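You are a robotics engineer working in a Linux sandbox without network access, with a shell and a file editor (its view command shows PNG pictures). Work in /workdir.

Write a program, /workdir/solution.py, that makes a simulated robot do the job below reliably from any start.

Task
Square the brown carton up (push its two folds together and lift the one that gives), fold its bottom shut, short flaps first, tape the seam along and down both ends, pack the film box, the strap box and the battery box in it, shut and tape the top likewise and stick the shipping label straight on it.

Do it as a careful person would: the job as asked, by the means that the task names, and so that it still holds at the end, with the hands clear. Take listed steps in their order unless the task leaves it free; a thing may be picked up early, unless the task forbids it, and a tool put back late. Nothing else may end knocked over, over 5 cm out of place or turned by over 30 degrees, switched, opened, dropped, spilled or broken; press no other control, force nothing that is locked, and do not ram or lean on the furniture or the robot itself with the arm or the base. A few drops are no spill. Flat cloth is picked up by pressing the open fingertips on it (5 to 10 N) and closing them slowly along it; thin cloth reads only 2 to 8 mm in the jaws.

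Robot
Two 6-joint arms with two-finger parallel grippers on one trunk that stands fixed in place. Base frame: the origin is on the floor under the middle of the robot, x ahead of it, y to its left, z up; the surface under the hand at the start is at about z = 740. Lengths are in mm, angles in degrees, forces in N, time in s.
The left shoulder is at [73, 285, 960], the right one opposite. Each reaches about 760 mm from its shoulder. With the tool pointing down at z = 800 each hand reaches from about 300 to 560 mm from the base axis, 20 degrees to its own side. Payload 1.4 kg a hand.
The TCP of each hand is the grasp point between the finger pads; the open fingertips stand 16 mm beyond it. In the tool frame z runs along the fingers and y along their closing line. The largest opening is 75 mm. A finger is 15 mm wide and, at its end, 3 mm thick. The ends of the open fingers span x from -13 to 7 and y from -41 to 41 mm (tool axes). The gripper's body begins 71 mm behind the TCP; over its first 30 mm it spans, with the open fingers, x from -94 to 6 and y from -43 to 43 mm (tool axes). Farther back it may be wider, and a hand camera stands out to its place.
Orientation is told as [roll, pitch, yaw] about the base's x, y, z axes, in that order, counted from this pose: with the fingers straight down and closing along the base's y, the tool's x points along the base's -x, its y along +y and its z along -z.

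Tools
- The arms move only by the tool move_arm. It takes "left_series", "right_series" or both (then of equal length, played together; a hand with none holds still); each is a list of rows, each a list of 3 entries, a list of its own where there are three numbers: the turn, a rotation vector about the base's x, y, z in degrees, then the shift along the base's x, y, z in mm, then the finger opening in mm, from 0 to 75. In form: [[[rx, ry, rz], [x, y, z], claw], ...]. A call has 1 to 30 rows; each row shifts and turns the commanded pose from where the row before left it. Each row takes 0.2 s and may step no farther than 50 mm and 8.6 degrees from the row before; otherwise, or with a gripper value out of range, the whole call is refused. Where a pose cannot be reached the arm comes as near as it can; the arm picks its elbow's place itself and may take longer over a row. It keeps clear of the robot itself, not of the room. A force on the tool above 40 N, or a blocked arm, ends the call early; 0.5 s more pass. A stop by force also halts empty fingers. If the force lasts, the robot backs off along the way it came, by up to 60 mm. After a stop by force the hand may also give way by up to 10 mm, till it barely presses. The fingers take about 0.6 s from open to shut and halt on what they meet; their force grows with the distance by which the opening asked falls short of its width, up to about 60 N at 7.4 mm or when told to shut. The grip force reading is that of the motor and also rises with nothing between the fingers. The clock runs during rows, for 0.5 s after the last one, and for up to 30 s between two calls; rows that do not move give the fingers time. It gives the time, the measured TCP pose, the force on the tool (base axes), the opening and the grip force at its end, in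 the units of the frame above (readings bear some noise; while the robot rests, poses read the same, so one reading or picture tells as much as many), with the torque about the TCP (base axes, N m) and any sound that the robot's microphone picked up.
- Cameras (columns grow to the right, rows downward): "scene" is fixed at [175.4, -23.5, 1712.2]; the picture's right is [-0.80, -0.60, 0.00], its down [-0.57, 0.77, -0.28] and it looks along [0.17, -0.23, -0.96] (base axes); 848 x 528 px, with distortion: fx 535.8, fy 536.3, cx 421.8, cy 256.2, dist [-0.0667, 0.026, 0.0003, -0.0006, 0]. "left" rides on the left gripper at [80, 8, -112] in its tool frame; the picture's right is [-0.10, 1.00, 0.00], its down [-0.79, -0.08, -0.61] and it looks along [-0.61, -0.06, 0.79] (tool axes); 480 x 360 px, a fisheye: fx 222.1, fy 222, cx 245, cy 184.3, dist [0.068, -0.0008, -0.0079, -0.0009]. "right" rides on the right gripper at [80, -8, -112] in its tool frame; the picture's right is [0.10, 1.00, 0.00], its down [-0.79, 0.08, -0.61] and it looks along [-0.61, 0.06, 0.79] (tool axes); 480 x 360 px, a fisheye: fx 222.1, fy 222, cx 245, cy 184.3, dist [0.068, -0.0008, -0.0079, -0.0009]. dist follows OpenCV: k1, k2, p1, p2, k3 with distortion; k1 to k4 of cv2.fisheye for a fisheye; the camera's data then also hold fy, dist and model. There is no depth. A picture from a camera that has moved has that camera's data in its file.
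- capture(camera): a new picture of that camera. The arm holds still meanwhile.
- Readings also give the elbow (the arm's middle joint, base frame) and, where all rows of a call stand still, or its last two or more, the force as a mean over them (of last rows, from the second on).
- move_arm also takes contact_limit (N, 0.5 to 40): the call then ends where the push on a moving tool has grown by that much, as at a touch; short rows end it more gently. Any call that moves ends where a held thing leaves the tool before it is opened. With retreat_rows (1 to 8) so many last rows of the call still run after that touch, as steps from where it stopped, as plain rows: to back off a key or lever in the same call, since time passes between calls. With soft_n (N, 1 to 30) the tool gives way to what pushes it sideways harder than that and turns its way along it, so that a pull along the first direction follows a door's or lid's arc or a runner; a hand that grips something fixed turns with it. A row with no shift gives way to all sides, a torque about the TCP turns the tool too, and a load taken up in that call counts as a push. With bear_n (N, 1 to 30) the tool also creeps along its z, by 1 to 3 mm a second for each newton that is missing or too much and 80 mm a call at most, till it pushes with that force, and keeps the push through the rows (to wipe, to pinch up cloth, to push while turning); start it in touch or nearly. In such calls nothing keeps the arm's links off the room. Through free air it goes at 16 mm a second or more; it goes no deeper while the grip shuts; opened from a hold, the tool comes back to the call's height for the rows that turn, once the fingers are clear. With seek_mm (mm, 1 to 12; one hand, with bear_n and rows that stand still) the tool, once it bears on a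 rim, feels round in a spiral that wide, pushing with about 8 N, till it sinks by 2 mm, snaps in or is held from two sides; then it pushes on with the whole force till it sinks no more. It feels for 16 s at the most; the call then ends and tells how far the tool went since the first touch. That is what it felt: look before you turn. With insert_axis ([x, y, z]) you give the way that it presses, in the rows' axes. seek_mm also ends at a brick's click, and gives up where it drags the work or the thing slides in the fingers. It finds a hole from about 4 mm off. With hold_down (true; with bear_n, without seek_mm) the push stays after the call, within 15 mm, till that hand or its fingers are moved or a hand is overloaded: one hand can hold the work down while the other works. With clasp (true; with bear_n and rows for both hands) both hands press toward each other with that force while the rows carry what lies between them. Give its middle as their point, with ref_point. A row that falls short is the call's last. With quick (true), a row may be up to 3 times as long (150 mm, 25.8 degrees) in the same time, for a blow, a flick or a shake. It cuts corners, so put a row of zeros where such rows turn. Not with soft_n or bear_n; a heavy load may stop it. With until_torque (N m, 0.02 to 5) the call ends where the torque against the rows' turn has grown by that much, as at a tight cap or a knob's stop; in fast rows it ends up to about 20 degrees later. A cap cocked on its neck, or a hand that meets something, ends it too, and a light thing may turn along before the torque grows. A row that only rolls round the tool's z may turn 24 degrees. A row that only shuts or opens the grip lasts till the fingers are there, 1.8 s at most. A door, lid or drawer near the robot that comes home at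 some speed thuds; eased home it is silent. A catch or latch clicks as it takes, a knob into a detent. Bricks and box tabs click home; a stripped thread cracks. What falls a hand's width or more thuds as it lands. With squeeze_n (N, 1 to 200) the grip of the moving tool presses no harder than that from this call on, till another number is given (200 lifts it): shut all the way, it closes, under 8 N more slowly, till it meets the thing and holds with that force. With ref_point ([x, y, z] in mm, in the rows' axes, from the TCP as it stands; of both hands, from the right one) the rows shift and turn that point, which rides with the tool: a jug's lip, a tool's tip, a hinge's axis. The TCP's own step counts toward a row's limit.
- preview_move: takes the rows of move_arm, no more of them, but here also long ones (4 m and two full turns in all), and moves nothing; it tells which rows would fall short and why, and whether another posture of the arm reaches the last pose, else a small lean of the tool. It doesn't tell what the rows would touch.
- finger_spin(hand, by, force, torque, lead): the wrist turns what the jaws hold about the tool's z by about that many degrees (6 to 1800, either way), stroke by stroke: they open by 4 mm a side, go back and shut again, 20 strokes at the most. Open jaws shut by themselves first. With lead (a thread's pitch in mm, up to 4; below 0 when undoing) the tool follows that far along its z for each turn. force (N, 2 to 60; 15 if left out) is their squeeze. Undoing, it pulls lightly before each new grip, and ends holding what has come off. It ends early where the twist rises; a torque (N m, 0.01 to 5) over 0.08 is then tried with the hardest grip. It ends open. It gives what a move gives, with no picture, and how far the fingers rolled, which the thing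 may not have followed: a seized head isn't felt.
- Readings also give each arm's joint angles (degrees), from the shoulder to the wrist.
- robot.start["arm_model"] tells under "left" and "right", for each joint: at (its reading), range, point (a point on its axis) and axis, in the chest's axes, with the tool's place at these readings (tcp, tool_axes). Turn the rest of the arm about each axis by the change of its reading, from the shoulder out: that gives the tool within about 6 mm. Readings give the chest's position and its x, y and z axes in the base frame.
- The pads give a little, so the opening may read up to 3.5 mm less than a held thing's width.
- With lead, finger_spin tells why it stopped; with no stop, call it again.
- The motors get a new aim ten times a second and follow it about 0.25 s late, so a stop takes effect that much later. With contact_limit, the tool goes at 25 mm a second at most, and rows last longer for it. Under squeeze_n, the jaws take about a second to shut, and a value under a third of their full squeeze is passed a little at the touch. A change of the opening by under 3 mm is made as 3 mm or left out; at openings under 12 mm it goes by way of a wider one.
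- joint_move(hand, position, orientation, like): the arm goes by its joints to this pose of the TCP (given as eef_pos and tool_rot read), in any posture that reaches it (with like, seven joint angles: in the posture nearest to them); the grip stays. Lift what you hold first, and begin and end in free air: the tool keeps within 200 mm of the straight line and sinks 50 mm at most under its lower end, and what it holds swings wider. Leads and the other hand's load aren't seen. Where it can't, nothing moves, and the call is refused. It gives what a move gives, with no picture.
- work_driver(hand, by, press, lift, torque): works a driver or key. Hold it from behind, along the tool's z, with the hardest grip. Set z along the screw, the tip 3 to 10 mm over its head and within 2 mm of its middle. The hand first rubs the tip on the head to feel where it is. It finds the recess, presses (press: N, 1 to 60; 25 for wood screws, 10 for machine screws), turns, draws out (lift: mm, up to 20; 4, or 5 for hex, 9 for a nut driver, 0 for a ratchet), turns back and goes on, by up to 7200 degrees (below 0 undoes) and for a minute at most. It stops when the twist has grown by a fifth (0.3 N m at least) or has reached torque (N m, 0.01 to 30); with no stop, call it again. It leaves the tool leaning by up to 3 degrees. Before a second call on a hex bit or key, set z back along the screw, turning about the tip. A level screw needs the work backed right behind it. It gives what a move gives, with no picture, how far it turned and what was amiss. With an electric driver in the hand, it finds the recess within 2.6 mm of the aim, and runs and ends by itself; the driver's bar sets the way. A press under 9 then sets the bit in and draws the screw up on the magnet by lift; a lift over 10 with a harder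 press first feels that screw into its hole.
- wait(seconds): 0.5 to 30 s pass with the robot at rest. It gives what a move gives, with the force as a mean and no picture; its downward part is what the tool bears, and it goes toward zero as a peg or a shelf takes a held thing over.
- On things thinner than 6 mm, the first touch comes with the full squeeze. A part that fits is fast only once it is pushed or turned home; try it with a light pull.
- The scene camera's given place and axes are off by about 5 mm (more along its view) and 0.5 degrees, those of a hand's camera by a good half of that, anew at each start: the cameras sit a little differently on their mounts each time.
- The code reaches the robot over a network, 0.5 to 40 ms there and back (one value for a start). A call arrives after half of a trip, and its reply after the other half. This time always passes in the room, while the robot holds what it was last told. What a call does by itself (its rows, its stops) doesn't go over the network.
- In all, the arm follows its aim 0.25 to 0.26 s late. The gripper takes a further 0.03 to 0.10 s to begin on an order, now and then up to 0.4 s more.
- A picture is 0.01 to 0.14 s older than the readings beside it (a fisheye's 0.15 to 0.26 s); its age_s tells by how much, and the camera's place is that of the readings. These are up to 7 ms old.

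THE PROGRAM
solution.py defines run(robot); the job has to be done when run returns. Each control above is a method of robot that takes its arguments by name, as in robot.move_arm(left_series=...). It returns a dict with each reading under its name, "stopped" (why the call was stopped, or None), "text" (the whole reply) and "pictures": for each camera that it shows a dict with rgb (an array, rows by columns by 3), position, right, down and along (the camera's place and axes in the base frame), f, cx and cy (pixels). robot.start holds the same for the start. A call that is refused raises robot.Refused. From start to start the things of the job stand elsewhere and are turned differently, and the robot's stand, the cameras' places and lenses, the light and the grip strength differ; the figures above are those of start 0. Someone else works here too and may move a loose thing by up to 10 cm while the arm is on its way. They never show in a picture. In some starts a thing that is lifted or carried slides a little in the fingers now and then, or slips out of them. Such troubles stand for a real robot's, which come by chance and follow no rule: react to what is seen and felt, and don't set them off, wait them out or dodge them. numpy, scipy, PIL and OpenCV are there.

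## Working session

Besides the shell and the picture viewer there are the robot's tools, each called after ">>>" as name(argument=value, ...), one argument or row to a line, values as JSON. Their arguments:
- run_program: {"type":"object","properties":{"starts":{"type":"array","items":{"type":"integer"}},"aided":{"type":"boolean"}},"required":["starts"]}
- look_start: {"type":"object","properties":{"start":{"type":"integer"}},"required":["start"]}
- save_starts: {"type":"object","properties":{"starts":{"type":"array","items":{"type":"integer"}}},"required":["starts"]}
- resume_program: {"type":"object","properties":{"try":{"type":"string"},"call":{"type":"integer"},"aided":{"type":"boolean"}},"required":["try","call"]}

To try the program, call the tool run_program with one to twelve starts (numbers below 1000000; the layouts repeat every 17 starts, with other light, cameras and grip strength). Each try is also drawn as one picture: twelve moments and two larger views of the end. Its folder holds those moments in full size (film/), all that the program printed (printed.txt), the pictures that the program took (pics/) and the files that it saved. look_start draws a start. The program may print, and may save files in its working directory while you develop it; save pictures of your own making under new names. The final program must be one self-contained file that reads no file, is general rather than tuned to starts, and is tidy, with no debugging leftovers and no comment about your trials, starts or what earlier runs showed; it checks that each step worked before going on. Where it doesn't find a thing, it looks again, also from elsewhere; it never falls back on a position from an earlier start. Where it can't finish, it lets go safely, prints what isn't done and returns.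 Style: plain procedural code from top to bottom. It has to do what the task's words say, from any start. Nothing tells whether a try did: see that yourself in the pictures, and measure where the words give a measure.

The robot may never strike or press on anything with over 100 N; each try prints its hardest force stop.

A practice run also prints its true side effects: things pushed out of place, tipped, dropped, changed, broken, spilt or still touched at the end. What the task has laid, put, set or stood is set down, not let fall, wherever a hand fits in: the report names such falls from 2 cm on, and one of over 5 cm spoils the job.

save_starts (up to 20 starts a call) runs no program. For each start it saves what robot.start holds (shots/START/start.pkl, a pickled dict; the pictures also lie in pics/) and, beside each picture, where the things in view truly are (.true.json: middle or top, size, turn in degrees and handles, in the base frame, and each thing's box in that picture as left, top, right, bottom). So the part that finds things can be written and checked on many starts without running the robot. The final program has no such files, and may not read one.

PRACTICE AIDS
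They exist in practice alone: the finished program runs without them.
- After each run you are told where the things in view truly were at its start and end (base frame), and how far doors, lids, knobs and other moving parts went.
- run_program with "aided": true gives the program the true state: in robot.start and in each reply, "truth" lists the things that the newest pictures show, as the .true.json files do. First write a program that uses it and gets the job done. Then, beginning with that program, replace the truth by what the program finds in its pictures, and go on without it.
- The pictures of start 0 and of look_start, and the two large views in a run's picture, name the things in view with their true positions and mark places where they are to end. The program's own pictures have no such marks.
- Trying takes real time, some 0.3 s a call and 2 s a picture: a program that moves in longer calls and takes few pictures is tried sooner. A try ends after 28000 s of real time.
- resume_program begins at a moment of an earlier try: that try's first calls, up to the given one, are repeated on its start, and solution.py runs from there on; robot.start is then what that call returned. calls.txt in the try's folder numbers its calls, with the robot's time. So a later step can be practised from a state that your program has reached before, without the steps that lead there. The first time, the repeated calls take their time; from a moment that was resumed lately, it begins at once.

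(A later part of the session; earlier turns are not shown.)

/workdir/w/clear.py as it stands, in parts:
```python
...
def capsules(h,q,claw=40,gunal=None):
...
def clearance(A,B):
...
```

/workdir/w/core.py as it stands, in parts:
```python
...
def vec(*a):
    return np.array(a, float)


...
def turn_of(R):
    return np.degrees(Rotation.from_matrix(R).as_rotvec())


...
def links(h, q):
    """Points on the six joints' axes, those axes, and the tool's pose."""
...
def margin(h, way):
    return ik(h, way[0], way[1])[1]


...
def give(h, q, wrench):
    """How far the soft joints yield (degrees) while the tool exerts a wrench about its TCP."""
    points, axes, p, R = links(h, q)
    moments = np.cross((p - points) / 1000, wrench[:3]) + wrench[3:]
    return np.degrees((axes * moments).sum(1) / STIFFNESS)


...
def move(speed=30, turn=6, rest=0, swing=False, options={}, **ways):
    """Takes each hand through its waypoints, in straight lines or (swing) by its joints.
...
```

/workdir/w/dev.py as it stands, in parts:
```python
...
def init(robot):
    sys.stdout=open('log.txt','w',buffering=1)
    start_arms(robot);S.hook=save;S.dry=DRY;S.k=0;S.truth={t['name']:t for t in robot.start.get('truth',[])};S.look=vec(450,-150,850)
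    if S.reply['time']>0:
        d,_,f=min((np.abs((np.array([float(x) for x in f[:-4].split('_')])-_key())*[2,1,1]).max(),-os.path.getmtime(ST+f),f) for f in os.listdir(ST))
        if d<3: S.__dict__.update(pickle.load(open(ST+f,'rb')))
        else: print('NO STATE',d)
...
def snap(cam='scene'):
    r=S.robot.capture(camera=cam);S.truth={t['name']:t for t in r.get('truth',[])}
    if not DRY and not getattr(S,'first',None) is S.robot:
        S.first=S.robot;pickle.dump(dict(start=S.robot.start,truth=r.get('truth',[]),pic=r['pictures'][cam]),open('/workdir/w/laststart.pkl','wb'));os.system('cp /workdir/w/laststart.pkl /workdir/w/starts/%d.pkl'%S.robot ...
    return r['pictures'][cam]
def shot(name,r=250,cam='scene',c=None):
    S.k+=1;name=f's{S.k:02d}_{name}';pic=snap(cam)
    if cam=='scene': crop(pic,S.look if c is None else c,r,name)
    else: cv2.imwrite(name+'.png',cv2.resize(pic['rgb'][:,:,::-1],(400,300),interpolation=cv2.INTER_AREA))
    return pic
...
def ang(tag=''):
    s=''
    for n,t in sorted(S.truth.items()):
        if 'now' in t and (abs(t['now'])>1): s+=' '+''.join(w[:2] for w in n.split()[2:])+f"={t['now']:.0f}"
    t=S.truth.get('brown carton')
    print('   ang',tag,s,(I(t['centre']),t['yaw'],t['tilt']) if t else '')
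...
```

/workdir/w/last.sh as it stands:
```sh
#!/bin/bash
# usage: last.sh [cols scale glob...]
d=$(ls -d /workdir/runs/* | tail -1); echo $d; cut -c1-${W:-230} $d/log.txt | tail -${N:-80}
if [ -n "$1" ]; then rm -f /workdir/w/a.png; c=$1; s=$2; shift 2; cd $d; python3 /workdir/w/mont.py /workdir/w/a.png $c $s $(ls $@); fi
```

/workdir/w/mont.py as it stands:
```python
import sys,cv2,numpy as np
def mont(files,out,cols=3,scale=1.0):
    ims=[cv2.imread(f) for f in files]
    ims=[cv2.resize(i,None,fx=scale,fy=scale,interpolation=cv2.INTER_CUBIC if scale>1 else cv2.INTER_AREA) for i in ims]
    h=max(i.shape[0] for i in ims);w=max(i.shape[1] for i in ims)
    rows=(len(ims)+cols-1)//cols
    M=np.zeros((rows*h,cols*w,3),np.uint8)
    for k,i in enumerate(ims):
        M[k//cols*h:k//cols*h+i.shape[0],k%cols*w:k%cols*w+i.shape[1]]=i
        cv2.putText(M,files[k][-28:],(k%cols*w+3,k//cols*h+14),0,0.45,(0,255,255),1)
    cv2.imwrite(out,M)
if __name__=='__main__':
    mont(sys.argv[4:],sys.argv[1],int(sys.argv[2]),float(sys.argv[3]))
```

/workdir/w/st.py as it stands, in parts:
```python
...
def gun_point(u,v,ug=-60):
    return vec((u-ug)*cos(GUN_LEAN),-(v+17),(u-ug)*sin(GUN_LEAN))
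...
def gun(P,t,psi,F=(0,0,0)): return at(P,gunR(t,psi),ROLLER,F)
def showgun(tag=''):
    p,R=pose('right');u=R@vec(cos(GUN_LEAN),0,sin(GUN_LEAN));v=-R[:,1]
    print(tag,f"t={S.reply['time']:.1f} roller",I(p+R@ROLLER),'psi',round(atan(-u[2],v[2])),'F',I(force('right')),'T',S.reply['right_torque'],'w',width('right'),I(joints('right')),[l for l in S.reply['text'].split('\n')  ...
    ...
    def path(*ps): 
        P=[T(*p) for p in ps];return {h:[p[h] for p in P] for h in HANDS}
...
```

View /workdir/w/a.png

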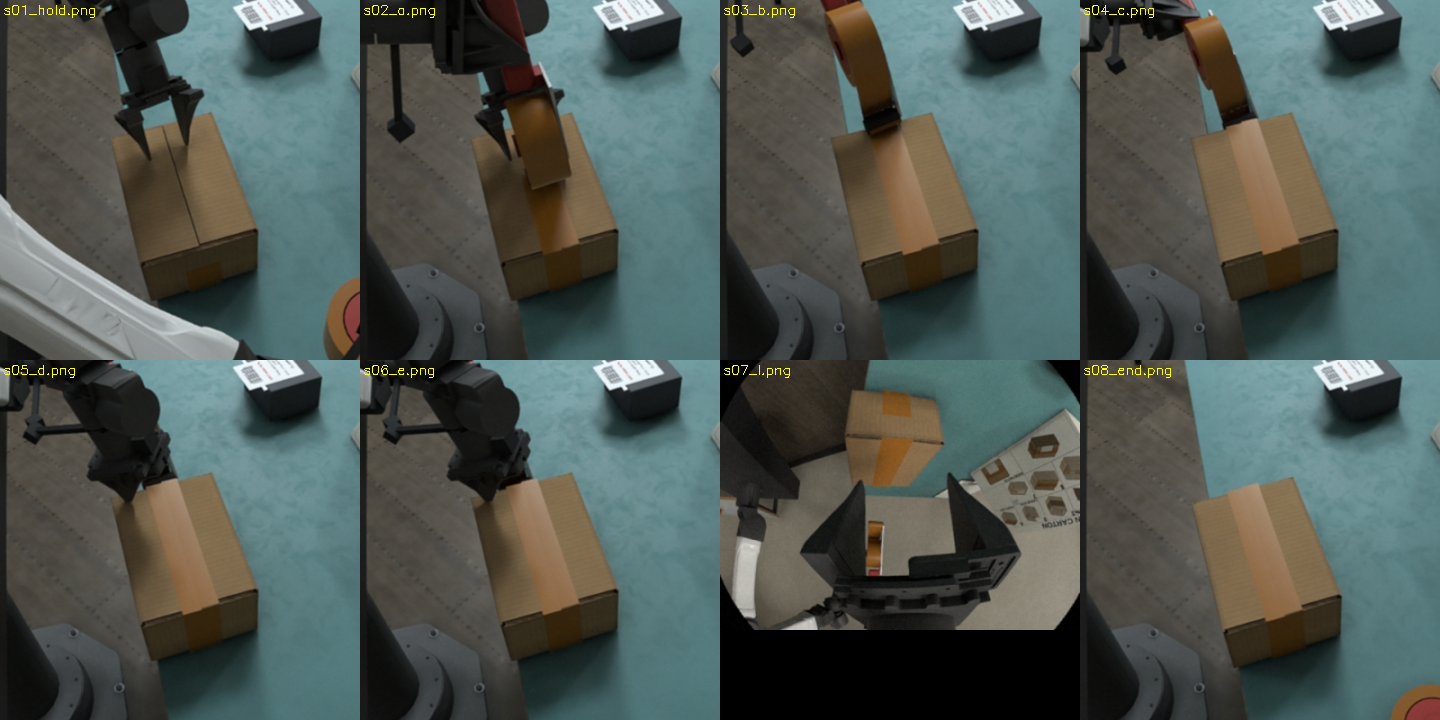

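```bash
cd /workdir; cat w/clear.py; grep -n heard runs/049_start15/log.txt | cut -c1-200; python3 - <<'E'
import sys; sys.path.insert(0,'/workdir/w')
from st import *
for h,q in (('left',[74,33,97,13,126,37]),('right',[73,66,77,-45,171,-71])):
    P,_,p,R=links(h,vec(*q));print(h,P.round(),p.round(),(p+R@vec(80,0,-112)).round())
E
cat w/lay.py | head -20
```

```text
from core import *
def capsules(h,q,claw=40,gunal=None):
    P,ax,p,R=links(h,q);T=lambda *a:p+R@vec(*a)
    e,k=P[2],P[3];f=unit(k-e);up=np.cross(f,ax[1]);bend=e+55*up+30*f
    C=[(P[0],P[1],60,'base'),(P[1],e,48,'upper'),(e,bend,48,'elbow'),(bend,k,42,'fore'),(k,P[4],45,'wrist'),(P[4],T(-44,0,-110),40,'neck'),
       (T(-75,-25,-88),T(-75,25,-88),22,'body'),(T(-12,-25,-88),T(-12,25,-88),22,'body'),(T(-44,-25,-90),T(-44,25,-90),25,'body'),(T(0,0,-130),T(80,0,-112),16,'cam')]
    C+=[(T(-15,s*(claw/2+8),-65),T(-3,s*(claw/2+2),10),10,'finger') for s in (1,-1)]
    if gunal is not None:
        G=lambda u,v:T((u+60)*cos(gunal),-(v+17),(u+60)*sin(gunal))
        C+=[(G(-145,-17),G(-20,-17),18,'handle'),(G(37,8),G(37,8),58,'roll'),(G(80,-30),G(125,-32),30,'head')]
    return C
def clearance(A,B):
    best=(1e9,)
    t=np.linspace(0,1,9)[:,None]
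    for a in A:
        pa=a[0]+t*(a[1]-a[0])
        for b in B:
            pb=b[0]+t*(b[1]-b[0]);d=np.linalg.norm(pa[:,None]-pb[None],axis=2).min()-a[2]-b[2]
            if d<best[0]: best=(round(d),a[3],b[3])
    return best
11: t=184.3 roller [436 -250 950] psi 107 F [0 0 -9] T [0.04, -0.09, 0.06] w 21.9 [-18 -23 121 6 65 12] ['heard: rip, rip']
12: t=190.2 roller [435 -142 932] psi 82 F [-2 -4 -3] T [0.05, -0.12, 0.07] w 21.9 [36 -15 113 9 124 2] ['heard: rip, rip, rip']
15: t=205.0 roller [421 -48 929] psi 36 F [-3 -10 -2] T [-0.4, 0.1, -0.03] w 21.9 [68 31 81 3 159 -32] ['heard: rip']
27: t=219.7 roller [419 -28 870] psi 9 F [2 15 -8] T [0.63, 0.13, 0.1] w 21.9 [72 62 70 -31 168 -70] ['heard: rip']
37: t=239.1 roller [424 7 1022] psi 92 F [-1 1 -9] T [0.1, -0.04, -0.05] w 21.9 [47 1 79 28 125 13] ['heard: snap']
left [[  60.  300.  960.]
 [  66.  281.  960.]
 [ 105.  143. 1181.]
 [ 168.  -75. 1070.]
 [ 180. -118. 1011.]
 [ 180. -118. 1011.]] [ 270. -157.  870.] [ 145. -100.  881.]
right [[  60. -300.  960.]
 [  66. -281.  960.]
 [ 136.  -50. 1067.]
 [ 193.  137.  908.]
 [ 215.  207.  898.]
 [ 215.  207.  898.]] [373. 141. 885.] [251.  79. 872.]
import json,glob,numpy as np
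L={}
for s in range(17):
    T={}
    for f in sorted(glob.glob(f'/workdir/shots/{s}/pics/*.true.json')):
        for t in json.load(open(f))['things']: T[t['name']]=t
    L[s]=T
if __name__=='__main__':
    for s,T in L.items():
        g=lambda n:(*map(int,T[n].get('centre',T[n].get('top'))[:2]),int(T[n]['yaw'])) if n in T else None
        print(s,*[f"{k}{g(n)}" for k,n in (('C','brown carton inside'),('F','film box'),('S','strap box'),('B','battery box'),('L','label feeder'),('G','red tape gun'))])
```

View /workdir/runs/060_start15/film.png

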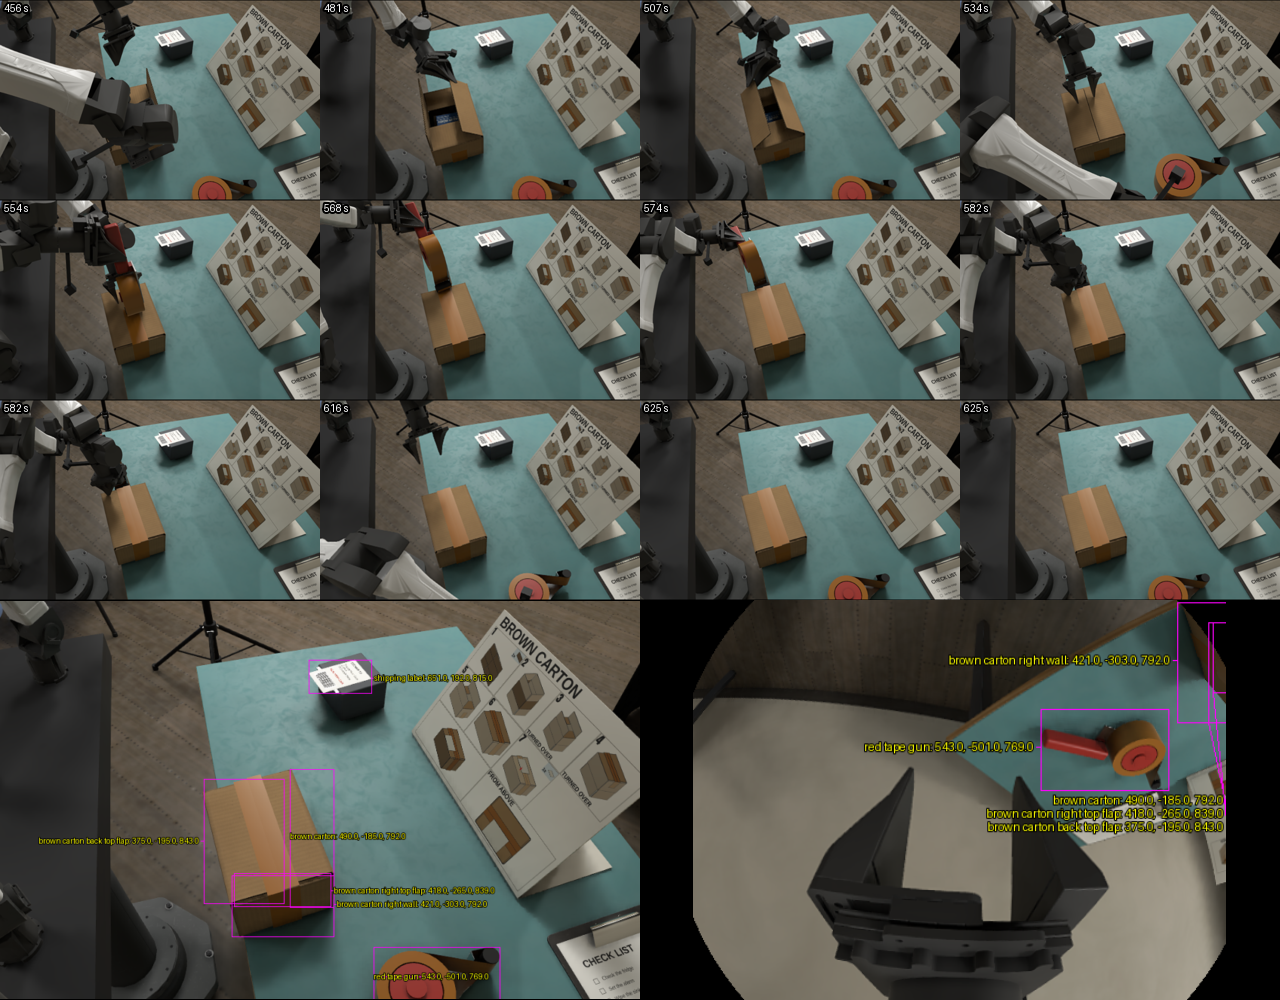

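```bash
cd /workdir; cat > w/t17.py <<'E'
import sys; sys.path.insert(0,'/workdir/w')
from st import *
def qcmd(h,w,load=False):
    q=ik(h,*w[:2])[0];wr=w[2]
    if load: wr=wr+np.r_[5*UP,np.cross(w[1]@gun_point(18,-3)/1000,5*UP)]
    return q+give(h,q,wr)
def mq(q): return min((q-Q_LOW).min(),(Q_HIGH-q).min(),q[2]-BEND-6)
def body(C):
    t=np.linspace(0,1,9)[:,None];best=1e9
    for a in C[2:]:
        P=a[0]+t*(a[1]-a[0]);d=np.hypot(np.maximum(P[:,0]-135,0),np.maximum(abs(P[:,2]-910)-10,0)).min()-a[2];best=min(best,d)
    return round(best)
def ev(c,yaw,zt,dt,psi=8):
    Z=Rz(yaw);W=lambda x,y,z:vec(c[0],c[1],zt)+Z@vec(x,y,z);t=Z[:,1];t2=Rz(dt)@t
    ways=[gun(W(0,-190,60),t,105),gun(W(0,-150,-45),t,115),gun(W(0,-126,-52),t,115,6*t),gun(W(0,-112,22),t,105,t+UP),gun(W(0,-95,12),t,95,t-4*UP),gun(W(0,0,12.5),t,80,t-5*UP),gun(W(0,105,12.5),t2,35,t-4*UP),gun(W(0,150,-20),t2,10),gun(W(0,145,-40),t2,psi),gun(W(0,126,-55),t2,psi,-5*t-UP),gun(W(0,145,-70),t2,25)]
    Q=[qcmd('right',w,True) for w in ways];C=[capsules('right',q,22,15) for q in Q]
    m=[round(mq(q)) for q in Q];b=[body(k[:-3]) for k in C]
    RC=capsules('right',ik('right',*ways[-2][:2])[0],22,15);best=[]
    for lean in (20,30,40,50):
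      for head in (-90,-70,-50,-30):
        for x,y in ((0,40),(40,50),(55,85),(0,80),(-40,50),(-50,85)):
            R=rpy(0,-lean,head);qs=[qcmd('left',w) for w in (tip(W(x,y,40),R),tip(W(x,y,0),R,-9*UP+2*t))]
            if min(map(mq,qs))>5 and margin('left',tip(W(x,y,0),R))>3:
                aa=min(clearance(capsules('left',qs[1],0),k[:-3]) for k in C[-3:-1]);g=clearance(capsules('left',ik('left',*tip(W(x,y,0),R)[:2])[0],0),RC[-3:])
                best.append((min(aa[0]-40,g[0]),aa,g,lean,head,x,y))
    print(c,yaw,zt,dt,'m',min(m[:6]),min(m[6:]),'b',min(b[:6]),min(b[6:]),max(best) if best else None)
if __name__=='__main__':
  for c in ((400,-250),(450,-250),(400,-310),(450,-310)):
    for yaw,dt in ((8,8),(0,8),(0,0),(-8,0)):
        ev(c,yaw,848,dt)
E
python3 w/t17.py; python3 w/lay.py
```

```text
(400, -250) 8 848 8 m 21 8 b 140 -36 (14, (54, 'cam', 'finger'), (20, 'cam', 'roll'), 40, -90, 55, 85)
(400, -250) 0 848 8 m 26 5 b 113 11 (-15, (25, 'cam', 'finger'), (-3, 'cam', 'roll'), 50, -90, 55, 85)
(400, -250) 0 848 0 m 26 1 b 113 44 (-20, (20, 'fore', 'elbow'), (-20, 'cam', 'roll'), 40, -50, 55, 85)
(400, -250) -8 848 0 m 25 -2 b 88 90 (-35, (15, 'fore', 'elbow'), (-35, 'cam', 'roll'), 40, -90, 0, 80)
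(450, -250) 8 848 8 m 27 14 b 174 7 (9, (49, 'cam', 'finger'), (16, 'cam', 'roll'), 50, -90, 55, 85)
(450, -250) 0 848 8 m 32 11 b 145 51 (-23, (20, 'cam', 'finger'), (-23, 'cam', 'roll'), 40, -90, -50, 85)
(450, -250) 0 848 0 m 32 6 b 145 80 (-21, (19, 'fore', 'fore'), (-20, 'cam', 'roll'), 50, -90, -50, 85)
(450, -250) -8 848 0 m 32 3 b 123 75 (-29, (11, 'cam', 'cam'), (1, 'cam', 'roll'), 40, -70, 0, 80)
(400, -310) 8 848 8 m 16 3 b 142 -37 (13, (53, 'cam', 'finger'), (16, 'cam', 'roll'), 50, -90, 55, 85)
(400, -310) 0 848 8 m 20 8 b 114 8 (-36, (4, 'fore', 'elbow'), (-35, 'cam', 'roll'), 50, -70, 0, 80)
(400, -310) 0 848 0 m 20 4 b 114 41 (-44, (-4, 'fore', 'elbow'), (-29, 'cam', 'roll'), 50, -50, 55, 85)
(400, -310) -8 848 0 m 24 1 b 89 89 (-49, (-6, 'fore', 'fore'), (-49, 'cam', 'roll'), 50, -90, 0, 80)
(450, -310) 8 848 8 m 21 4 b 183 3 (-33, (7, 'elbow', 'elbow'), (-11, 'cam', 'roll'), 50, -30, 55, 85)
(450, -310) 0 848 8 m 26 14 b 154 50 (-32, (9, 'fore', 'elbow'), (-32, 'cam', 'roll'), 50, -90, -50, 85)
(450, -310) 0 848 0 m 26 10 b 154 80 (-44, (-4, 'fore', 'fore'), (-20, 'cam', 'roll'), 50, -90, -50, 85)
(450, -310) -8 848 0 m 31 6 b 130 117 (-59, (-19, 'fore', 'fore'), (-1, 'cam', 'roll'), 50, -90, -50, 85)
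0 C(276, -274, -66) F(485, -88, 177) S(314, -70, 33) B(304, 76, 45) L(516, 72, -116) GNone
1 C(447, -258, -110) F(607, -103, -176) S(463, -73, 5) B(518, 119, 5) LNone GNone
2 C(405, -255, -90) F(575, -94, 159) S(371, -16, -1) B(455, 103, -18) L(581, 50, -90) GNone
3 C(413, -163, -97) F(540, 37, -99) S(375, 62, 147) B(533, 206, 91) LNone GNone
4 C(385, -94, -87) F(505, 111, 12) S(359, 144, 35) B(299, 252, -76) L(528, 310, -73) GNone
5 C(316, -230, -78) F(563, -100, -13) S(355, -21, -143) B(267, 148, -52) L(521, 151, -104) G(414, -616, 10)
6 C(355, -205, -90) F(585, -34, -140) S(379, -10, -82) B(251, 42, 142) L(531, 100, -90) G(414, -616, 10)
7 C(346, -141, -86) F(529, 60, 175) S(367, 78, 55) B(363, 308, 100) L(525, 237, -72) GNone
8 C(430, -156, -91) F(542, 49, -7) S(399, 57, -156) B(361, 163, -52) L(555, 211, -103) GNone
9 C(245, -83, -90) F(482, 106, 173) S(348, 175, 11) B(359, 276, -166) L(485, 224, -96) GNone
10 C(502, -240, -102) F(609, -36, 20) S(468, -23, 150) B(440, 110, 75) LNone GNone
11 C(400, -152, -58) F(347, 106, 178) S(571, 90, -21) B(434, 312, 160) L(594, 246, -67) G(464, -516, 10)
12 C(345, -283, -107) F(430, -77, -96) S(286, -63, 106) B(329, 142, -158) L(554, 50, -89) GNone
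13 C(534, -248, -114) F(681, -52, -22) S(413, -71, -21) B(387, 47, 114) L(537, 128, -69) GNone
14 C(229, -120, -89) F(427, 43, -26) S(277, 97, -101) B(266, 263, 172) L(451, 252, -116) GNone
15 C(466, -91, -99) F(684, 59, 25) S(438, 132, -30) B(488, 291, -56) L(676, 196, -80) GNone
16 C(348, -61, -90) F(590, 92, 1) S(390, 107, -8) B(395, 232, 62) L(562, 227, -56) GNone
```

```bash
cd /workdir; cat > w/t18.py <<'E'
import sys; sys.path.insert(0,'/workdir/w')
from t17 import *
def pts(C):
    t=np.linspace(0,1,7)[:,None];return np.vstack([a[0]+t*(a[1]-a[0]) for a in C]),np.repeat([a[2] for a in C],7)
def cl(A,B): return (np.linalg.norm(A[0][:,None]-B[0][None],axis=2)-A[1][:,None]-B[1][None]).min()
def holdR(lean,head,roll): return rpy(0,-lean,head)@Rz(roll)
CAND=[(l,h,r,x,y) for l in (20,30,40,50) for h in (-110,-90,-70,-50) for r in (-90,-45,0,45,90) for x,y in ((0,40),(45,50),(50,85),(0,80),(-45,85))]
def table(c,yaw,zt,dt,psi=10):
    Z=Rz(yaw);W=lambda x,y,z:vec(c[0],c[1],zt)+Z@vec(x,y,z);t=Z[:,1];t2=Rz(dt)@t
    ways=[gun(W(0,145,-40),t2,psi),gun(W(0,126,-55),t2,psi,-5*t-UP)]
    Q=[qcmd('right',w,True) for w in ways];C=[capsules('right',q,22,15) for q in Q]
    RA=pts(C[0][:-3]+C[1][:-3]);RG=pts(capsules('right',ik('right',*ways[0][:2])[0],22,15)[-3:]+capsules('right',ik('right',*ways[1][:2])[0],22,15)[-3:])
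    out=[]
    for l,h,r,x,y in CAND:
        R=holdR(l,h+yaw,r);w=tip(W(x,y,0),R,-9*UP+2*t);m=min(margin('left',w),margin('left',tip(W(x,y,60),R)))
        if m<3: out.append((-99,m,0,0));continue
        q=qcmd('left',w);m=min(m,mq(q));aa=cl(pts(capsules('left',q,0)),RA)-40;g=cl(pts(capsules('left',ik('left',*w[:2])[0],0)),RG)
        out.append((min(aa,g,4*m),m,aa,g))
    return np.array(out),min(map(mq,Q)),min(body(k[:-3]) for k in C)
if __name__=='__main__':
  for c in ((420,-200),(450,-200),(420,-250),(450,-250),(450,-300)):
    for yaw,dt in ((4,0),(0,8),(-8,12),(8,0)):
        a,m,b=table(c,yaw,848,dt);a2,m2,b2=table(c,yaw,919,dt);k=np.minimum(a[:,0],a2[:,0]).argmax()
        print(c,yaw,dt,'m',round(m),round(m2),'b',b,b2,CAND[k],a[k].round(),a2[k].round())
E
time python3 w/t18.py
```

```text
(420, -200) 4 0 m 3 3 b 39 60 (50, -70, -45, 0, 40) [ 3. 72.  3. 13.] [-1. 50. -1. 13.]
(420, -200) 0 8 m 5 5 b 31 49 (40, -110, 45, -45, 85) [-1. 14. 10. -1.] [-1. 14.  3. -1.]
(420, -200) -8 12 m 4 4 b 61 78 (40, -90, 45, 0, 80) [-1. 25.  4. -1.] [-2. 19. -2. -1.]
(420, -200) 8 0 m 4 4 b 13 37 (40, -50, -45, 0, 80) [-2. 66. -2.  5.] [ 0. 50.  0.  5.]
(450, -200) 4 0 m 6 6 b 61 83 (40, -50, -45, 0, 80) [ 2. 61.  2.  5.] [ 5. 36.  6.  5.]
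(450, -200) 0 8 m 9 9 b 55 73 (40, -110, 45, -45, 85) [-1. 11. 11. -1.] [-1. 11.  4. -1.]
(450, -200) -8 12 m 7 7 b 80 103 (30, -50, -45, -45, 85) [ 3. 38.  3. 19.] [ 4. 12.  4. 19.]
(450, -200) 8 0 m 8 8 b 39 59 (40, -50, -45, 0, 80) [ 4. 63.  4.  5.] [ 5. 40.  9.  5.]
(420, -250) 4 0 m 5 5 b 36 54 (50, -70, -90, 0, 40) [-10.  41.  -6. -10.] [-10.  41.  -5. -10.]
(420, -250) 0 8 m 8 8 b 29 44 (40, -90, 45, 0, 80) [-8. 35. -8.  0.] [-2. 11. -2.  0.]
(420, -250) -8 12 m 6 6 b 60 73 (50, -50, -90, 45, 50) [-11.  37. -11.  -9.] [-9. 26. -8. -9.]
(420, -250) 8 0 m 7 7 b 11 31 (50, -50, -45, 45, 50) [-8. 48. -8. 11.] [-9. 27. -9. 11.]
(450, -250) 4 0 m 8 8 b 61 77 (50, -70, -90, 0, 40) [-10.  42.  -8. -10.] [-10.  27.  -9. -10.]
(450, -250) 0 8 m 11 11 b 54 68 (50, -70, -90, 0, 40) [-9. 38. -9. -9.] [-9. 20. -8. -9.]
(450, -250) -8 12 m 10 10 b 83 98 (30, -50, -90, -45, 85) [-18.  34. -14. -18.] [-18.  10. -10. -18.]
(450, -250) 8 0 m 10 10 b 37 54 (50, -70, -90, 0, 40) [-10.  39.  -5. -10.] [-10.  34.  -2. -10.]
(450, -300) 4 0 m 11 11 b 59 72 (50, -90, 45, 0, 80) [-26.  28. -26. -23.] [-23.   8. -18. -23.]
(450, -300) 0 8 m 14 14 b 51 62 (50, -50, -45, 0, 80) [-27.  35. -27. -13.] [-15.  15. -15. -13.]
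(450, -300) -8 12 m 13 13 b 82 93 (50, -70, 90, 50, 85) [-26.   6. -26. -25.] [-26.   4. -26. -25.]
(450, -300) 8 0 m 13 13 b 34 48 (50, -50, -90, 45, 50) [-17.  23. -17. -16.] [-17.   9. -17. -16.]
real	0m8.746s
user	0m8.868s
sys	0m0.036s
```

```bash
cd /workdir; grep -n -E " 5(6[0-9]|7[0-9])\.[0-9] s" runs/060_start15/calls.txt
cat > solution.py <<'E'
import sys; sys.path.insert(0,'/workdir/w')
from t18 import *
def rows(h,poses):
    out=[];a=S.sent[h]
    for b in poses: out.append([turn_of(b[1]@a[1].T).tolist(),(b[0]-a[0]).tolist(),0 if h=='left' else 0]);a=b
    return out
def run(robot):
    init(robot);log=[];rng=np.random.default_rng(0)
    for c,yaw,dt,zt in (((450,-200),4,4,848),((450,-250),4,4,848),((450,-300),4,4,919),((420,-300),0,4,919)):
        Z=Rz(yaw);W=lambda x,y,z:vec(c[0],c[1],zt)+Z@vec(x,y,z);t=Z[:,1];t2=Rz(dt)@t
        qr=qcmd('right',gun(W(0,126,-55),t2,10,-5*t-UP),True);pr=fk('right',qr);n=0
        for k in rng.permutation(len(CAND)):
            l,h,r,x,y=CAND[k];R=holdR(l,h+yaw,r);w=tip(W(x,y,0),R,-9*UP+2*t)
            ql=qcmd('left',w)
            if min(margin('left',w),mq(ql))<3: continue
            via=tip(W(x+30,y+130,200),holdR(70,h/2,r/2))[:2]
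            rep=robot.preview_move(right_series=rows('right',[pr]*3),left_series=rows('left',[S.sent['left'],via,fk('left',ql)]))
            log.append((c,zt,CAND[k],qr,ql,rep['text']));n+=1
            if n>=60: break
    pickle.dump(log,open('/workdir/w/prev.pkl','wb'))
    for e in log[:5]: print(e[-1])
E
```

```text
307:307 560.5 s move_arm
308:308 567.1 s move_arm
309:309 568.4 s move_arm
310:310 568.4 s capture
311:311 574.0 s move_arm
312:312 574.0 s capture
313:313 578.2 s move_arm
```

>>> resume_program(
  try="060_start15",
  call=311,
  aided=true,
)

```text
start 15: the program ran to its end; ended at 575 s after 240 calls; force stops 0; side effects: order gun is still touched; picture: runs/061_start15/film.png
truly, at the start (base frame, mm): film box middle [684.0, 59.0, 759.0], turned 25.0 degrees; brown carton inside top [466.0, -91.0, 818.0], turned -99.0 degrees; strap box middle [438.0, 132.0, 760.0], turned -30.0 degrees; battery box middle [488.0, 291.0, 755.0], turned -56.0 degrees; shipping label middle [651.0, 192.0, 815.0], turned -80.0 degrees; brown carton front bottom flap middle [422.0, -84.0, 742.0], turned to 0.0 degrees (shut 90.0, open 0.0); brown carton left bottom flap middle [432.0, -50.0, 748.0], turned to 0.0 degrees (shut 90.0, open 0.0); brown carton back bottom flap middle [398.0, -232.0, 751.0], turned to 0.0 degrees (shut 90.0, open 0.0); brown carton right bottom flap middle [397.0, -268.0, 744.0], turned to -0.0 degrees (shut 90.0, open 0.0); brown carton left wall middle [516.0, -64.0, 748.0], turned to 2.0 degrees (shut 90.0, open 0.0); brown carton back wall middle [486.0, -246.0, 751.0], turned to 178.0 degrees (shut 90.0, open 0.0); brown carton right wall middle [481.0, -281.0, 744.0], turned to 2.0 degrees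 (shut 90.0, open 0.0); brown carton left top flap middle [599.0, -77.0, 748.0], turned to 0.0 degrees (shut 90.0, open 0.0); brown carton front top flap middle [598.0, -113.0, 742.0], turned to 0.0 degrees (shut 90.0, open 0.0); label feeder middle [676.0, 196.0, 777.0], turned -80.0 degrees; brown carton back top flap middle [574.0, -261.0, 751.0], turned to 0.0 degrees (shut 90.0, open 0.0)
truly, at the end (base frame, mm): brown carton middle [490.0, -176.0, 792.0], turned -87.0 degrees; battery box middle [403.0, -185.0, 802.0], turned 4.0 degrees; shipping label middle [651.0, 192.0, 815.0], turned -80.0 degrees; red tape gun middle [376.0, 88.0, 883.0], turned -77.0 degrees; brown carton left wall middle [407.0, -70.0, 792.0], turned to 88.9 degrees (shut 90.0, open 0.0); brown carton left top flap middle [410.0, -108.0, 838.0], turned to 92.4 degrees (shut 90.0, open 0.0); brown carton left bottom flap middle [410.0, -108.0, 745.0], turned to 89.7 degrees (shut 90.0, open 0.0); label feeder middle [676.0, 196.0, 777.0], turned -80.0 degrees; brown carton back top flap middle [375.0, -185.0, 843.0], turned to 90.3 degrees (shut 90.0, open 0.0); brown carton front top flap middle [452.0, -178.0, 843.0], turned to 90.2 degrees (shut 90.0, open 0.0); brown carton back wall middle [336.0, -187.0, 792.0], turned to 91.1 degrees (shut 90.0, open 0.0); brown carton front bottom flap middle [452.0, -178.0, 742.0], turned to 90.0 degrees (shut 90.0, open 0.0); brown carton right top flap middle [417.0, -255.0, 839.0], turned to 90.0 degrees (shut 90.0, open 0.0)
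truly, parts that move: brown carton front bottom flap turns from 90 (shut) to 0 (open) degrees: 0 at the start, 0 to 90 on the way, 90 at the end; brown carton left bottom flap turns from 90 (shut) to 0 (open) degrees: 0 at the start, 0 to 89.7 on the way, 89.7 at the end; brown carton back bottom flap turns from 90 (shut) to 0 (open) degrees: 0 at the start, 0 to 0 on the way, 0 at the end; brown carton right bottom flap turns from 90 (shut) to 0 (open) degrees: -0 at the start, -0 to -0 on the way, -0 at the end; brown carton left wall turns from 90 (shut) to 0 (open) degrees: 2 at the start, 2 to 88.9 on the way, 88.9 at the end; brown carton back wall turns from 90 (shut) to 0 (open) degrees: 178 at the start, 91.1 to 178 on the way, 91.1 at the end; brown carton right wall turns from 90 (shut) to 0 (open) degrees: 2 at the start, 2 to 88.9 on the way, 88.9 at the end; brown carton left top flap turns from 90 (shut) to 0 (open) degrees: 0 at the start, 0 to 92.5 on the way, 92.4 at the end
```

```bash
cd /workdir; cat $(ls -d runs/* | tail -1)/log.txt | cut -c1-400 | head -30
```

```text
left hand would fall short: row 3 (row 3: the arm would meet the other arm; short by 13.0 mm and 3.0 degrees; no clear posture reaches the last pose from here; it does with the tool turned by [1.0, -14.0, 5.0] degrees about the base axes)
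left hand would fall short: row 3 (row 3: the arm would meet the other arm; short by 140.0 mm and 31.0 degrees; another posture of the arm reaches the last pose)
every row is in reach
every row is in reach
left hand would fall short: row 3 (row 3: the arm would meet the other arm; short by 218.0 mm and 47.0 degrees; another posture of the arm reaches the last pose)
```

```bash
cd /workdir; cat > w/t19.py <<'E'
import sys,re; sys.path.insert(0,'/workdir/w')
from t18 import *
log=pickle.load(open('w/prev.pkl','rb'))
import collections
cur=None
for key in dict.fromkeys((e[0],e[1]) for e in log):
    E=[e for e in log if (e[0],e[1])==key];print(key,len(E),collections.Counter(re.sub(r'[-\d.]+','',e[-1])[:75] for e in E))
    rows=[]
    for c,zt,cand,qr,ql,tx in E:
        g=clearance(capsules('left',ql,0),capsules('right',qr,22));m=re.search(r'row (\d): [^;]*; short by ([\d.]+)',tx)
        rows.append((g,cand,'ok' if not m else m.group(1)+':'+m.group(2)))
    rows.sort(reverse=True)
    print('  ',' '.join(f"{g[0]}{g[1][:2]}{g[2][:2]}={r}" for g,cand,r in rows[:45]))
    print('  OK',[cand for g,cand,r in rows if r=='ok'])
E
python3 w/t19.py
```

```text
((450, -200), 848) 60 Counter({'left hand would fall short: row  (row : the arm would meet the other arm; s': 35, 'every row is in reach': 25})
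   62fofo=ok 57caca=ok 52foel=3:216.0 49fofo=ok 47upfo=ok 46upfo=3:4.0 45cafi=ok 45caca=ok 44upfo=ok 41caca=ok 40foel=3:11.0 40elfo=ok 39foel=ok 35wrfi=ok 35wrfi=ok 35foel=ok 33foel=3:233.0 31wrfi=ok 31cafi=ok 29upfo=3:22.0 29bofi=ok 27caca=3:213.0 23foel=ok 22fofo=3:255.0 22foel=ok 22elfo=3:13.0 18cabo=ok 17upfo=3:18.0 16wrbo=3:255.0 16cafi=ok 15elfo=3:19.0 15cafi=ok 14caca=ok 13foel=3:198.0 13foel=3:4.0 13cafi=ok 12upfo=3:20.0 10wrfi=3:207.0 10foel=3:51.0 9elfo=3:19.0 8caca=3:218.0 7foel=3:140.0 7cafi=ok 6elfo=3:28.0 4upfo=3:30.0
  OK [(40, -70, -90, 0, 40), (50, -70, -45, 45, 50), (40, -70, 90, 50, 85), (50, -90, -90, 45, 50), (50, -70, 0, 45, 50), (40, -110, -90, -45, 85), (30, -90, -90, 0, 80), (50, -50, 0, 50, 85), (40, -70, -45, 45, 50), (30, -110, 45, -45, 85), (50, -50, -90, 45, 50), (50, -70, -90, 0, 40), (50, -70, 0, 0, 40), (50, -70, 90, 50, 85), (40, -110, 0, 0, 80), (40, -50, -90, 50, 85), (20, -110, 45, -45, 85), (30, -90, 45, -45, 85), (50, -90, 0, -45, 85), (50, -90, 45, 0, 80), (40, -70, 0, 50, 85), (30, -70, 0, -45, 85), (40, -90, 45, -45, 85), (50, -90, 45, -45, 85), (50, -50, 0, 0, 80)]
((450, -250), 848) 60 Counter({'left hand would fall short: row  (row : the arm would meet the other arm; s': 50, 'every row is in reach': 10})
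   50elel=3:4.0 46elfo=3:6.0 45upfo=3:16.0 41caca=ok 39upfo=3:12.0 35fofo=3:24.0 35fofo=3:21.0 34foel=3:240.0 33wrfi=ok 32wrfi=3:11.0 32elfo=3:30.0 32caca=ok 31elfo=3:28.0 30elfo=3:33.0 29elfo=3:28.0 29cafi=ok 28foel=ok 25bofi=ok 22foel=ok 20foel=3:214.0 19wrfi=ok 18elfo=3:41.0 15fofo=3:27.0 15foel=3:27.0 10cafi=3:34.0 7cafi=3:41.0 7cafi=3:18.0 6wrfi=3:213.0 6elfo=3:47.0 6cafi=3:121.0 6caca=ok 5foel=3:183.0 3fofo=3:206.0 3foel=3:35.0 1wrfi=ok 1caca=3:159.0 0foel=3:38.0 -1caca=3:180.0 -2foel=3:112.0 -3fofo=3:95.0 -3caca=3:165.0 -4caca=3:195.0 -5foel=3:48.0 -7foel=3:82.0 -8fofo=3:271.0
  OK [(50, -90, -45, 0, 80), (50, -70, -45, 50, 85), (50, -110, -90, -45, 85), (40, -90, 45, 0, 80), (40, -50, -45, 0, 80), (40, -50, -90, 0, 80), (40, -90, 0, -45, 85), (50, -90, -90, 0, 80), (50, -70, -45, 0, 80), (50, -70, -90, 0, 80)]
((450, -300), 919) 60 Counter({'left hand would fall short: row  (row : the arm would meet the other arm; s': 31, 'every row is in reach': 26, 'left hand would fall short: row ,  (row : the arm would meet the other arm;': 3})
   39wrfi=ok 35wrfi=ok 34bofi=ok 33wrfi=ok 32wrfi=3:5.0 32wrfi=ok 32fofo=ok 30fofo=3:14.0 30fofo=ok 29bofi=ok 28wrfi=ok 28upwr=3:12.0 26cafi=ok 25fofo=3:12.0 25elwr=3:16.0 23wrbo=ok 22cafi=ok 21fofo=ok 18fofo=2:35.0 17caca=ok 15upwr=3:21.0 14fofo=ok 13fofo=ok 13cafi=3:14.0 11fofo=2:35.0 11cafi=ok 10wrfi=ok 10cafi=ok 9fofo=ok 9fofo=3:230.0 8cafi=ok 7fofo=3:7.0 7fofo=3:9.0 6caca=ok 5wrfi=3:192.0 4fofo=ok 1wrfi=ok 0fofo=ok -1wrfi=ok -1fofo=3:251.0 -1fofo=3:6.0 -3fofo=2:35.0 -5fofo=3:10.0 -6caca=3:240.0 -10fofo=3:186.0
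  OK [(50, -110, 45, -45, 85), (50, -50, -45, 50, 85), (40, -70, -90, -45, 85), (50, -50, -90, 45, 50), (40, -70, -90, 0, 80), (50, -70, 0, 0, 80), (40, -70, 90, 50, 85), (40, -50, -90, 0, 80), (50, -70, 90, 50, 85), (50, -90, 45, 0, 80), (50, -50, -90, 0, 80), (50, -90, 0, -45, 85), (50, -90, 90, 0, 40), (50, -70, -45, 0, 80), (50, -70, 90, 45, 50), (40, -90, 45, -45, 85), (50, -90, 45, -45, 85), (50, -70, -90, 50, 85), (50, -50, 45, 50, 85), (50, -70, 0, -45, 85), (50, -70, 45, 0, 80), (40, -70, 0, -45, 85), (40, -70, 90, 0, 80), (50, -50, -90, 50, 85), (50, -50, 90, 50, 85), (50, -70, -90, 0, 80)]
((420, -300), 919) 60 Counter({'left hand would fall short: row  (row : the arm would meet the other arm; s': 30, 'every row is in reach': 26, 'left hand would fall short: row ,  (row : the arm would meet the other arm;': 4})
   41wrfi=3:197.0 38fofo=ok 36wrfi=ok 35wrfi=3:5.0 35upwr=3:15.0 34wrfi=ok 33wrfi=ok 32fofo=ok 32fofo=3:245.0 26wrfi=3:14.0 24fofo=ok 23fofo=ok 22fofo=ok 22cafi=ok 21fofo=3:13.0 20fofo=3:20.0 20fofo=ok 19cafi=ok 18cafi=3:9.0 17fofo=ok 17fofo=ok 17elwr=3:29.0 16caca=ok 15fofo=ok 13fofo=ok 13cafi=ok 12fofo=2:77.0 11wrfi=ok 11fofo=3:12.0 9fofo=ok 8fofo=ok 7fofo=ok 7fofo=3:9.0 5fofo=ok 5caca=3:218.0 4fofo=ok 3wrfi=ok 3fofo=2:77.0 3fofo=ok 3caca=3:237.0 1wrfi=ok 1fofo=3:149.0 0neca=3:76.0 -3fofo=3:175.0 -5fofo=3:9.0
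  OK [(50, -110, 45, -45, 85), (50, -50, -45, 50, 85), (40, -70, -90, 0, 80), (40, -50, -90, 50, 85), (50, -70, -90, 0, 40), (50, -70, 0, 0, 80), (50, -70, 90, 50, 85), (40, -110, 45, -45, 85), (50, -90, 0, -45, 85), (40, -50, -45, 0, 80), (50, -70, 45, 50, 85), (50, -50, -45, 0, 80), (50, -50, -90, 0, 80), (50, -70, -45, 0, 80), (40, -90, 0, -45, 85), (50, -90, 45, 0, 40), (50, -90, 0, 0, 80), (50, -70, -90, 50, 85), (50, -90, 45, -45, 85), (40, -50, -90, 0, 40), (50, -70, 90, 45, 50), (50, -70, 45, 0, 80), (50, -50, -90, 0, 40), (50, -50, -90, 50, 85), (40, -70, 45, 0, 80), (50, -70, -90, 0, 80)]
```

```bash
cd /workdir; cat > solution.py <<'E'
import sys; sys.path.insert(0,'/workdir/w')
from st import *
def run(robot):
    init(robot);snap();ang()
    c,yaw,zt=(412,-180),3,848;S.look=vec(412,-180,850)
    Z=Rz(yaw);W=lambda x,y,z:vec(c[0],c[1],zt)+Z@vec(x+2,y,z);t=Z[:,1];t2=Rz(0)@t
    for y,z in ((140,-15),(130,-15),(122,-15),(116,-25),(110,-35),(104,-45),(98,-55)):
        move(speed=5,right=gun(W(0,y,z),t2,12),rest=1);showgun();snap();ang()
    move(speed=8,right=gun(W(0,140,-55),t2,12),rest=1);showgun()
    for psi in (25,40,55): move(speed=8,right=gun(W(0,145,-70),t2,psi),rest=1);showgun()
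    move(speed=15,right=[gun(W(0,170,-35),t2,60),gun(W(0,150,100),t2,90)]);showgun()
    move(swing=True,right=gun(W(0,-250,100),t,100))
    move(swing=True,left=at(W(-20,170,90),rpy(0,-35,-70),claw=75));shot('l',cam='left');ang()
E
```

```text
(no output)
```

>>> resume_program(
  try="060_start15",
  call=311,
  aided=true,
)

```text
start 15: the program ran to its end; ended at 603 s after 23 calls; force stops 0; side effects: order gun is still touched; picture: runs/062_start15/film.png
truly, at the start (base frame, mm): film box middle [684.0, 59.0, 759.0], turned 25.0 degrees; brown carton inside top [466.0, -91.0, 818.0], turned -99.0 degrees; strap box middle [438.0, 132.0, 760.0], turned -30.0 degrees; battery box middle [488.0, 291.0, 755.0], turned -56.0 degrees; shipping label middle [651.0, 192.0, 815.0], turned -80.0 degrees; brown carton front bottom flap middle [422.0, -84.0, 742.0], turned to 0.0 degrees (shut 90.0, open 0.0); brown carton left bottom flap middle [432.0, -50.0, 748.0], turned to 0.0 degrees (shut 90.0, open 0.0); brown carton back bottom flap middle [398.0, -232.0, 751.0], turned to 0.0 degrees (shut 90.0, open 0.0); brown carton right bottom flap middle [397.0, -268.0, 744.0], turned to -0.0 degrees (shut 90.0, open 0.0); brown carton left wall middle [516.0, -64.0, 748.0], turned to 2.0 degrees (shut 90.0, open 0.0); brown carton back wall middle [486.0, -246.0, 751.0], turned to 178.0 degrees (shut 90.0, open 0.0); brown carton right wall middle [481.0, -281.0, 744.0], turned to 2.0 degrees (shut 90.0, open 0.0); brown carton left top flap middle [599.0, -77.0, 748.0], turned to 0.0 degrees (shut 90.0, open 0.0); brown carton front top flap middle [598.0, -113.0, 742.0], turned to 0.0 degrees (shut 90.0, open 0.0); label feeder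 middle [676.0, 196.0, 777.0], turned -80.0 degrees; brown carton back top flap middle [574.0, -261.0, 751.0], turned to 0.0 degrees (shut 90.0, open 0.0)
truly, at the end (base frame, mm): brown carton middle [491.0, -196.0, 792.0], turned -86.0 degrees; shipping label middle [651.0, 192.0, 815.0], turned -80.0 degrees; red tape gun middle [422.0, -507.0, 1070.0], turned 64.0 degrees; brown carton left top flap middle [410.0, -129.0, 838.0], turned to 92.2 degrees (shut 90.0, open 0.0); brown carton left wall middle [406.0, -91.0, 792.0], turned to 88.9 degrees (shut 90.0, open 0.0); brown carton back top flap middle [376.0, -207.0, 843.0], turned to 90.2 degrees (shut 90.0, open 0.0); brown carton front top flap middle [453.0, -199.0, 843.0], turned to 90.1 degrees (shut 90.0, open 0.0); brown carton back wall middle [338.0, -210.0, 792.0], turned to 91.1 degrees (shut 90.0, open 0.0); brown carton right wall middle [423.0, -314.0, 792.0], turned to 88.9 degrees (shut 90.0, open 0.0); label feeder middle [676.0, 196.0, 777.0], turned -80.0 degrees
truly, parts that move: brown carton front bottom flap turns from 90 (shut) to 0 (open) degrees: 0 at the start, 0 to 0 on the way, 0 at the end; brown carton left bottom flap turns from 90 (shut) to 0 (open) degrees: 0 at the start, 0 to 0 on the way, 0 at the end; brown carton back bottom flap turns from 90 (shut) to 0 (open) degrees: 0 at the start, 0 to 0 on the way, 0 at the end; brown carton right bottom flap turns from 90 (shut) to 0 (open) degrees: -0 at the start, -0 to -0 on the way, -0 at the end; brown carton left wall turns from 90 (shut) to 0 (open) degrees: 2 at the start, 2 to 88.9 on the way, 88.9 at the end; brown carton back wall turns from 90 (shut) to 0 (open) degrees: 178 at the start, 91.1 to 178 on the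 way, 91.1 at the end; brown carton right wall turns from 90 (shut) to 0 (open) degrees: 2 at the start, 2 to 88.9 on the way, 88.9 at the end; brown carton left top flap turns from 90 (shut) to 0 (open) degrees: 0 at the start, 0 to 92.4 on the way, 92.2 at the end
```

```bash
cd /workdir; N=80 w/last.sh 4 1.3 's*.png' | cut -c1-200
```

```text
/workdir/runs/062_start15
   ang   batofl=90 bawa=91 frtofl=90 letofl=92 lewa=89 ritofl=90 ('[490 -176 792]', -87.0, 90)
 t=576.7 roller [398 -39 816] psi 13 F [0 -2 -9] T [0.42, 0.07, 0.1] w 21.9 [71 68 62 -8 172 -46] []
   ang   batofl=90 bawa=91 frtofl=90 letofl=92 lewa=89 ritofl=90 ('[490 -176 792]', -87.0, 90)
 t=578.0 roller [400 -49 818] psi 13 F [3 11 -8] T [0.38, 0.01, -0.07] w 21.9 [71 65 68 -16 172 -51] []
   ang   batofl=90 bawa=91 frtofl=90 letofl=92 lewa=89 ritofl=90 riwa=89 ('[490 -177 792]', -87.0, 90)
 t=579.1 roller [402 -51 815] psi 14 F [3 12 -8] T [0.41, 0.07, -0.11] w 21.9 [71 64 71 -19 171 -51] []
   ang   batofl=90 bawa=91 frtofl=90 letofl=92 lewa=89 ritofl=90 riwa=89 ('[490 -178 792]', -87.0, 90)
 t=580.5 roller [403 -56 806] psi 14 F [1 8 -5] T [0.41, 0.01, -0.14] w 21.9 [70 64 74 -22 171 -52] []
   ang   batofl=90 bawa=91 frtofl=90 letofl=92 lewa=89 ritofl=90 riwa=89 ('[490 -183 792]', -86.0, 90)
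 t=581.8 roller [404 -61 798] psi 14 F [0 6 -3] T [0.46, 0.01, -0.15] w 21.9 [70 64 76 -27 170 -53] []
   ang   batofl=90 bawa=91 frtofl=90 letofl=92 lewa=89 ritofl=90 riwa=89 ('[490 -187 792]', -86.0, 90)
 t=583.1 roller [403 -66 790] psi 14 F [-2 6 -3] T [0.42, 0.08, -0.14] w 21.9 [70 64 78 -30 170 -54] []
   ang   batofl=90 bawa=91 frtofl=90 letofl=92 lewa=89 ritofl=90 riwa=89 ('[491 -192 792]', -86.0, 90)
 t=584.4 roller [405 -69 785] psi 15 F [-1 4 -2] T [0.44, 0.04, -0.11] w 21.9 [70 64 80 -33 170 -55] []
   ang   batofl=90 bawa=91 frtofl=90 letofl=92 lewa=89 ritofl=90 riwa=89 ('[491 -195 792]', -86.0, 90)
 t=586.4 roller [401 -35 785] psi 15 F [-2 -13 0] T [0.39, 0.06, 0.08] w 21.9 [71 71 60 -11 172 -45] []
 t=587.9 roller [397 -33 766] psi 26 F [3 11 -7] T [0.36, -0.07, -0.1] w 21.9 [70 63 67 2 169 -23] []
 t=590.0 roller [394 -39 769] psi 40 F [2 11 -6] T [0.18, -0.04, -0.06] w 21.9 [68 46 84 1 164 -11] []
 t=592.3 roller [399 -28 769] psi 56 F [1 8 -6] T [0.17, 0.01, -0.09] w 21.9 [65 31 101 -7 157 -2] []
 t=596.0 roller [405 -19 952] psi 93 F [-1 0 -8] T [0.09, -0.03, -0.02] w 21.9 [50 -8 103 16 134 18] ['heard: snap']
   ang   batofl=90 bawa=91 frtofl=90 letofl=92 lewa=89 ritofl=90 riwa=89 ('[491 -196 792]', -86.0, 90)
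```

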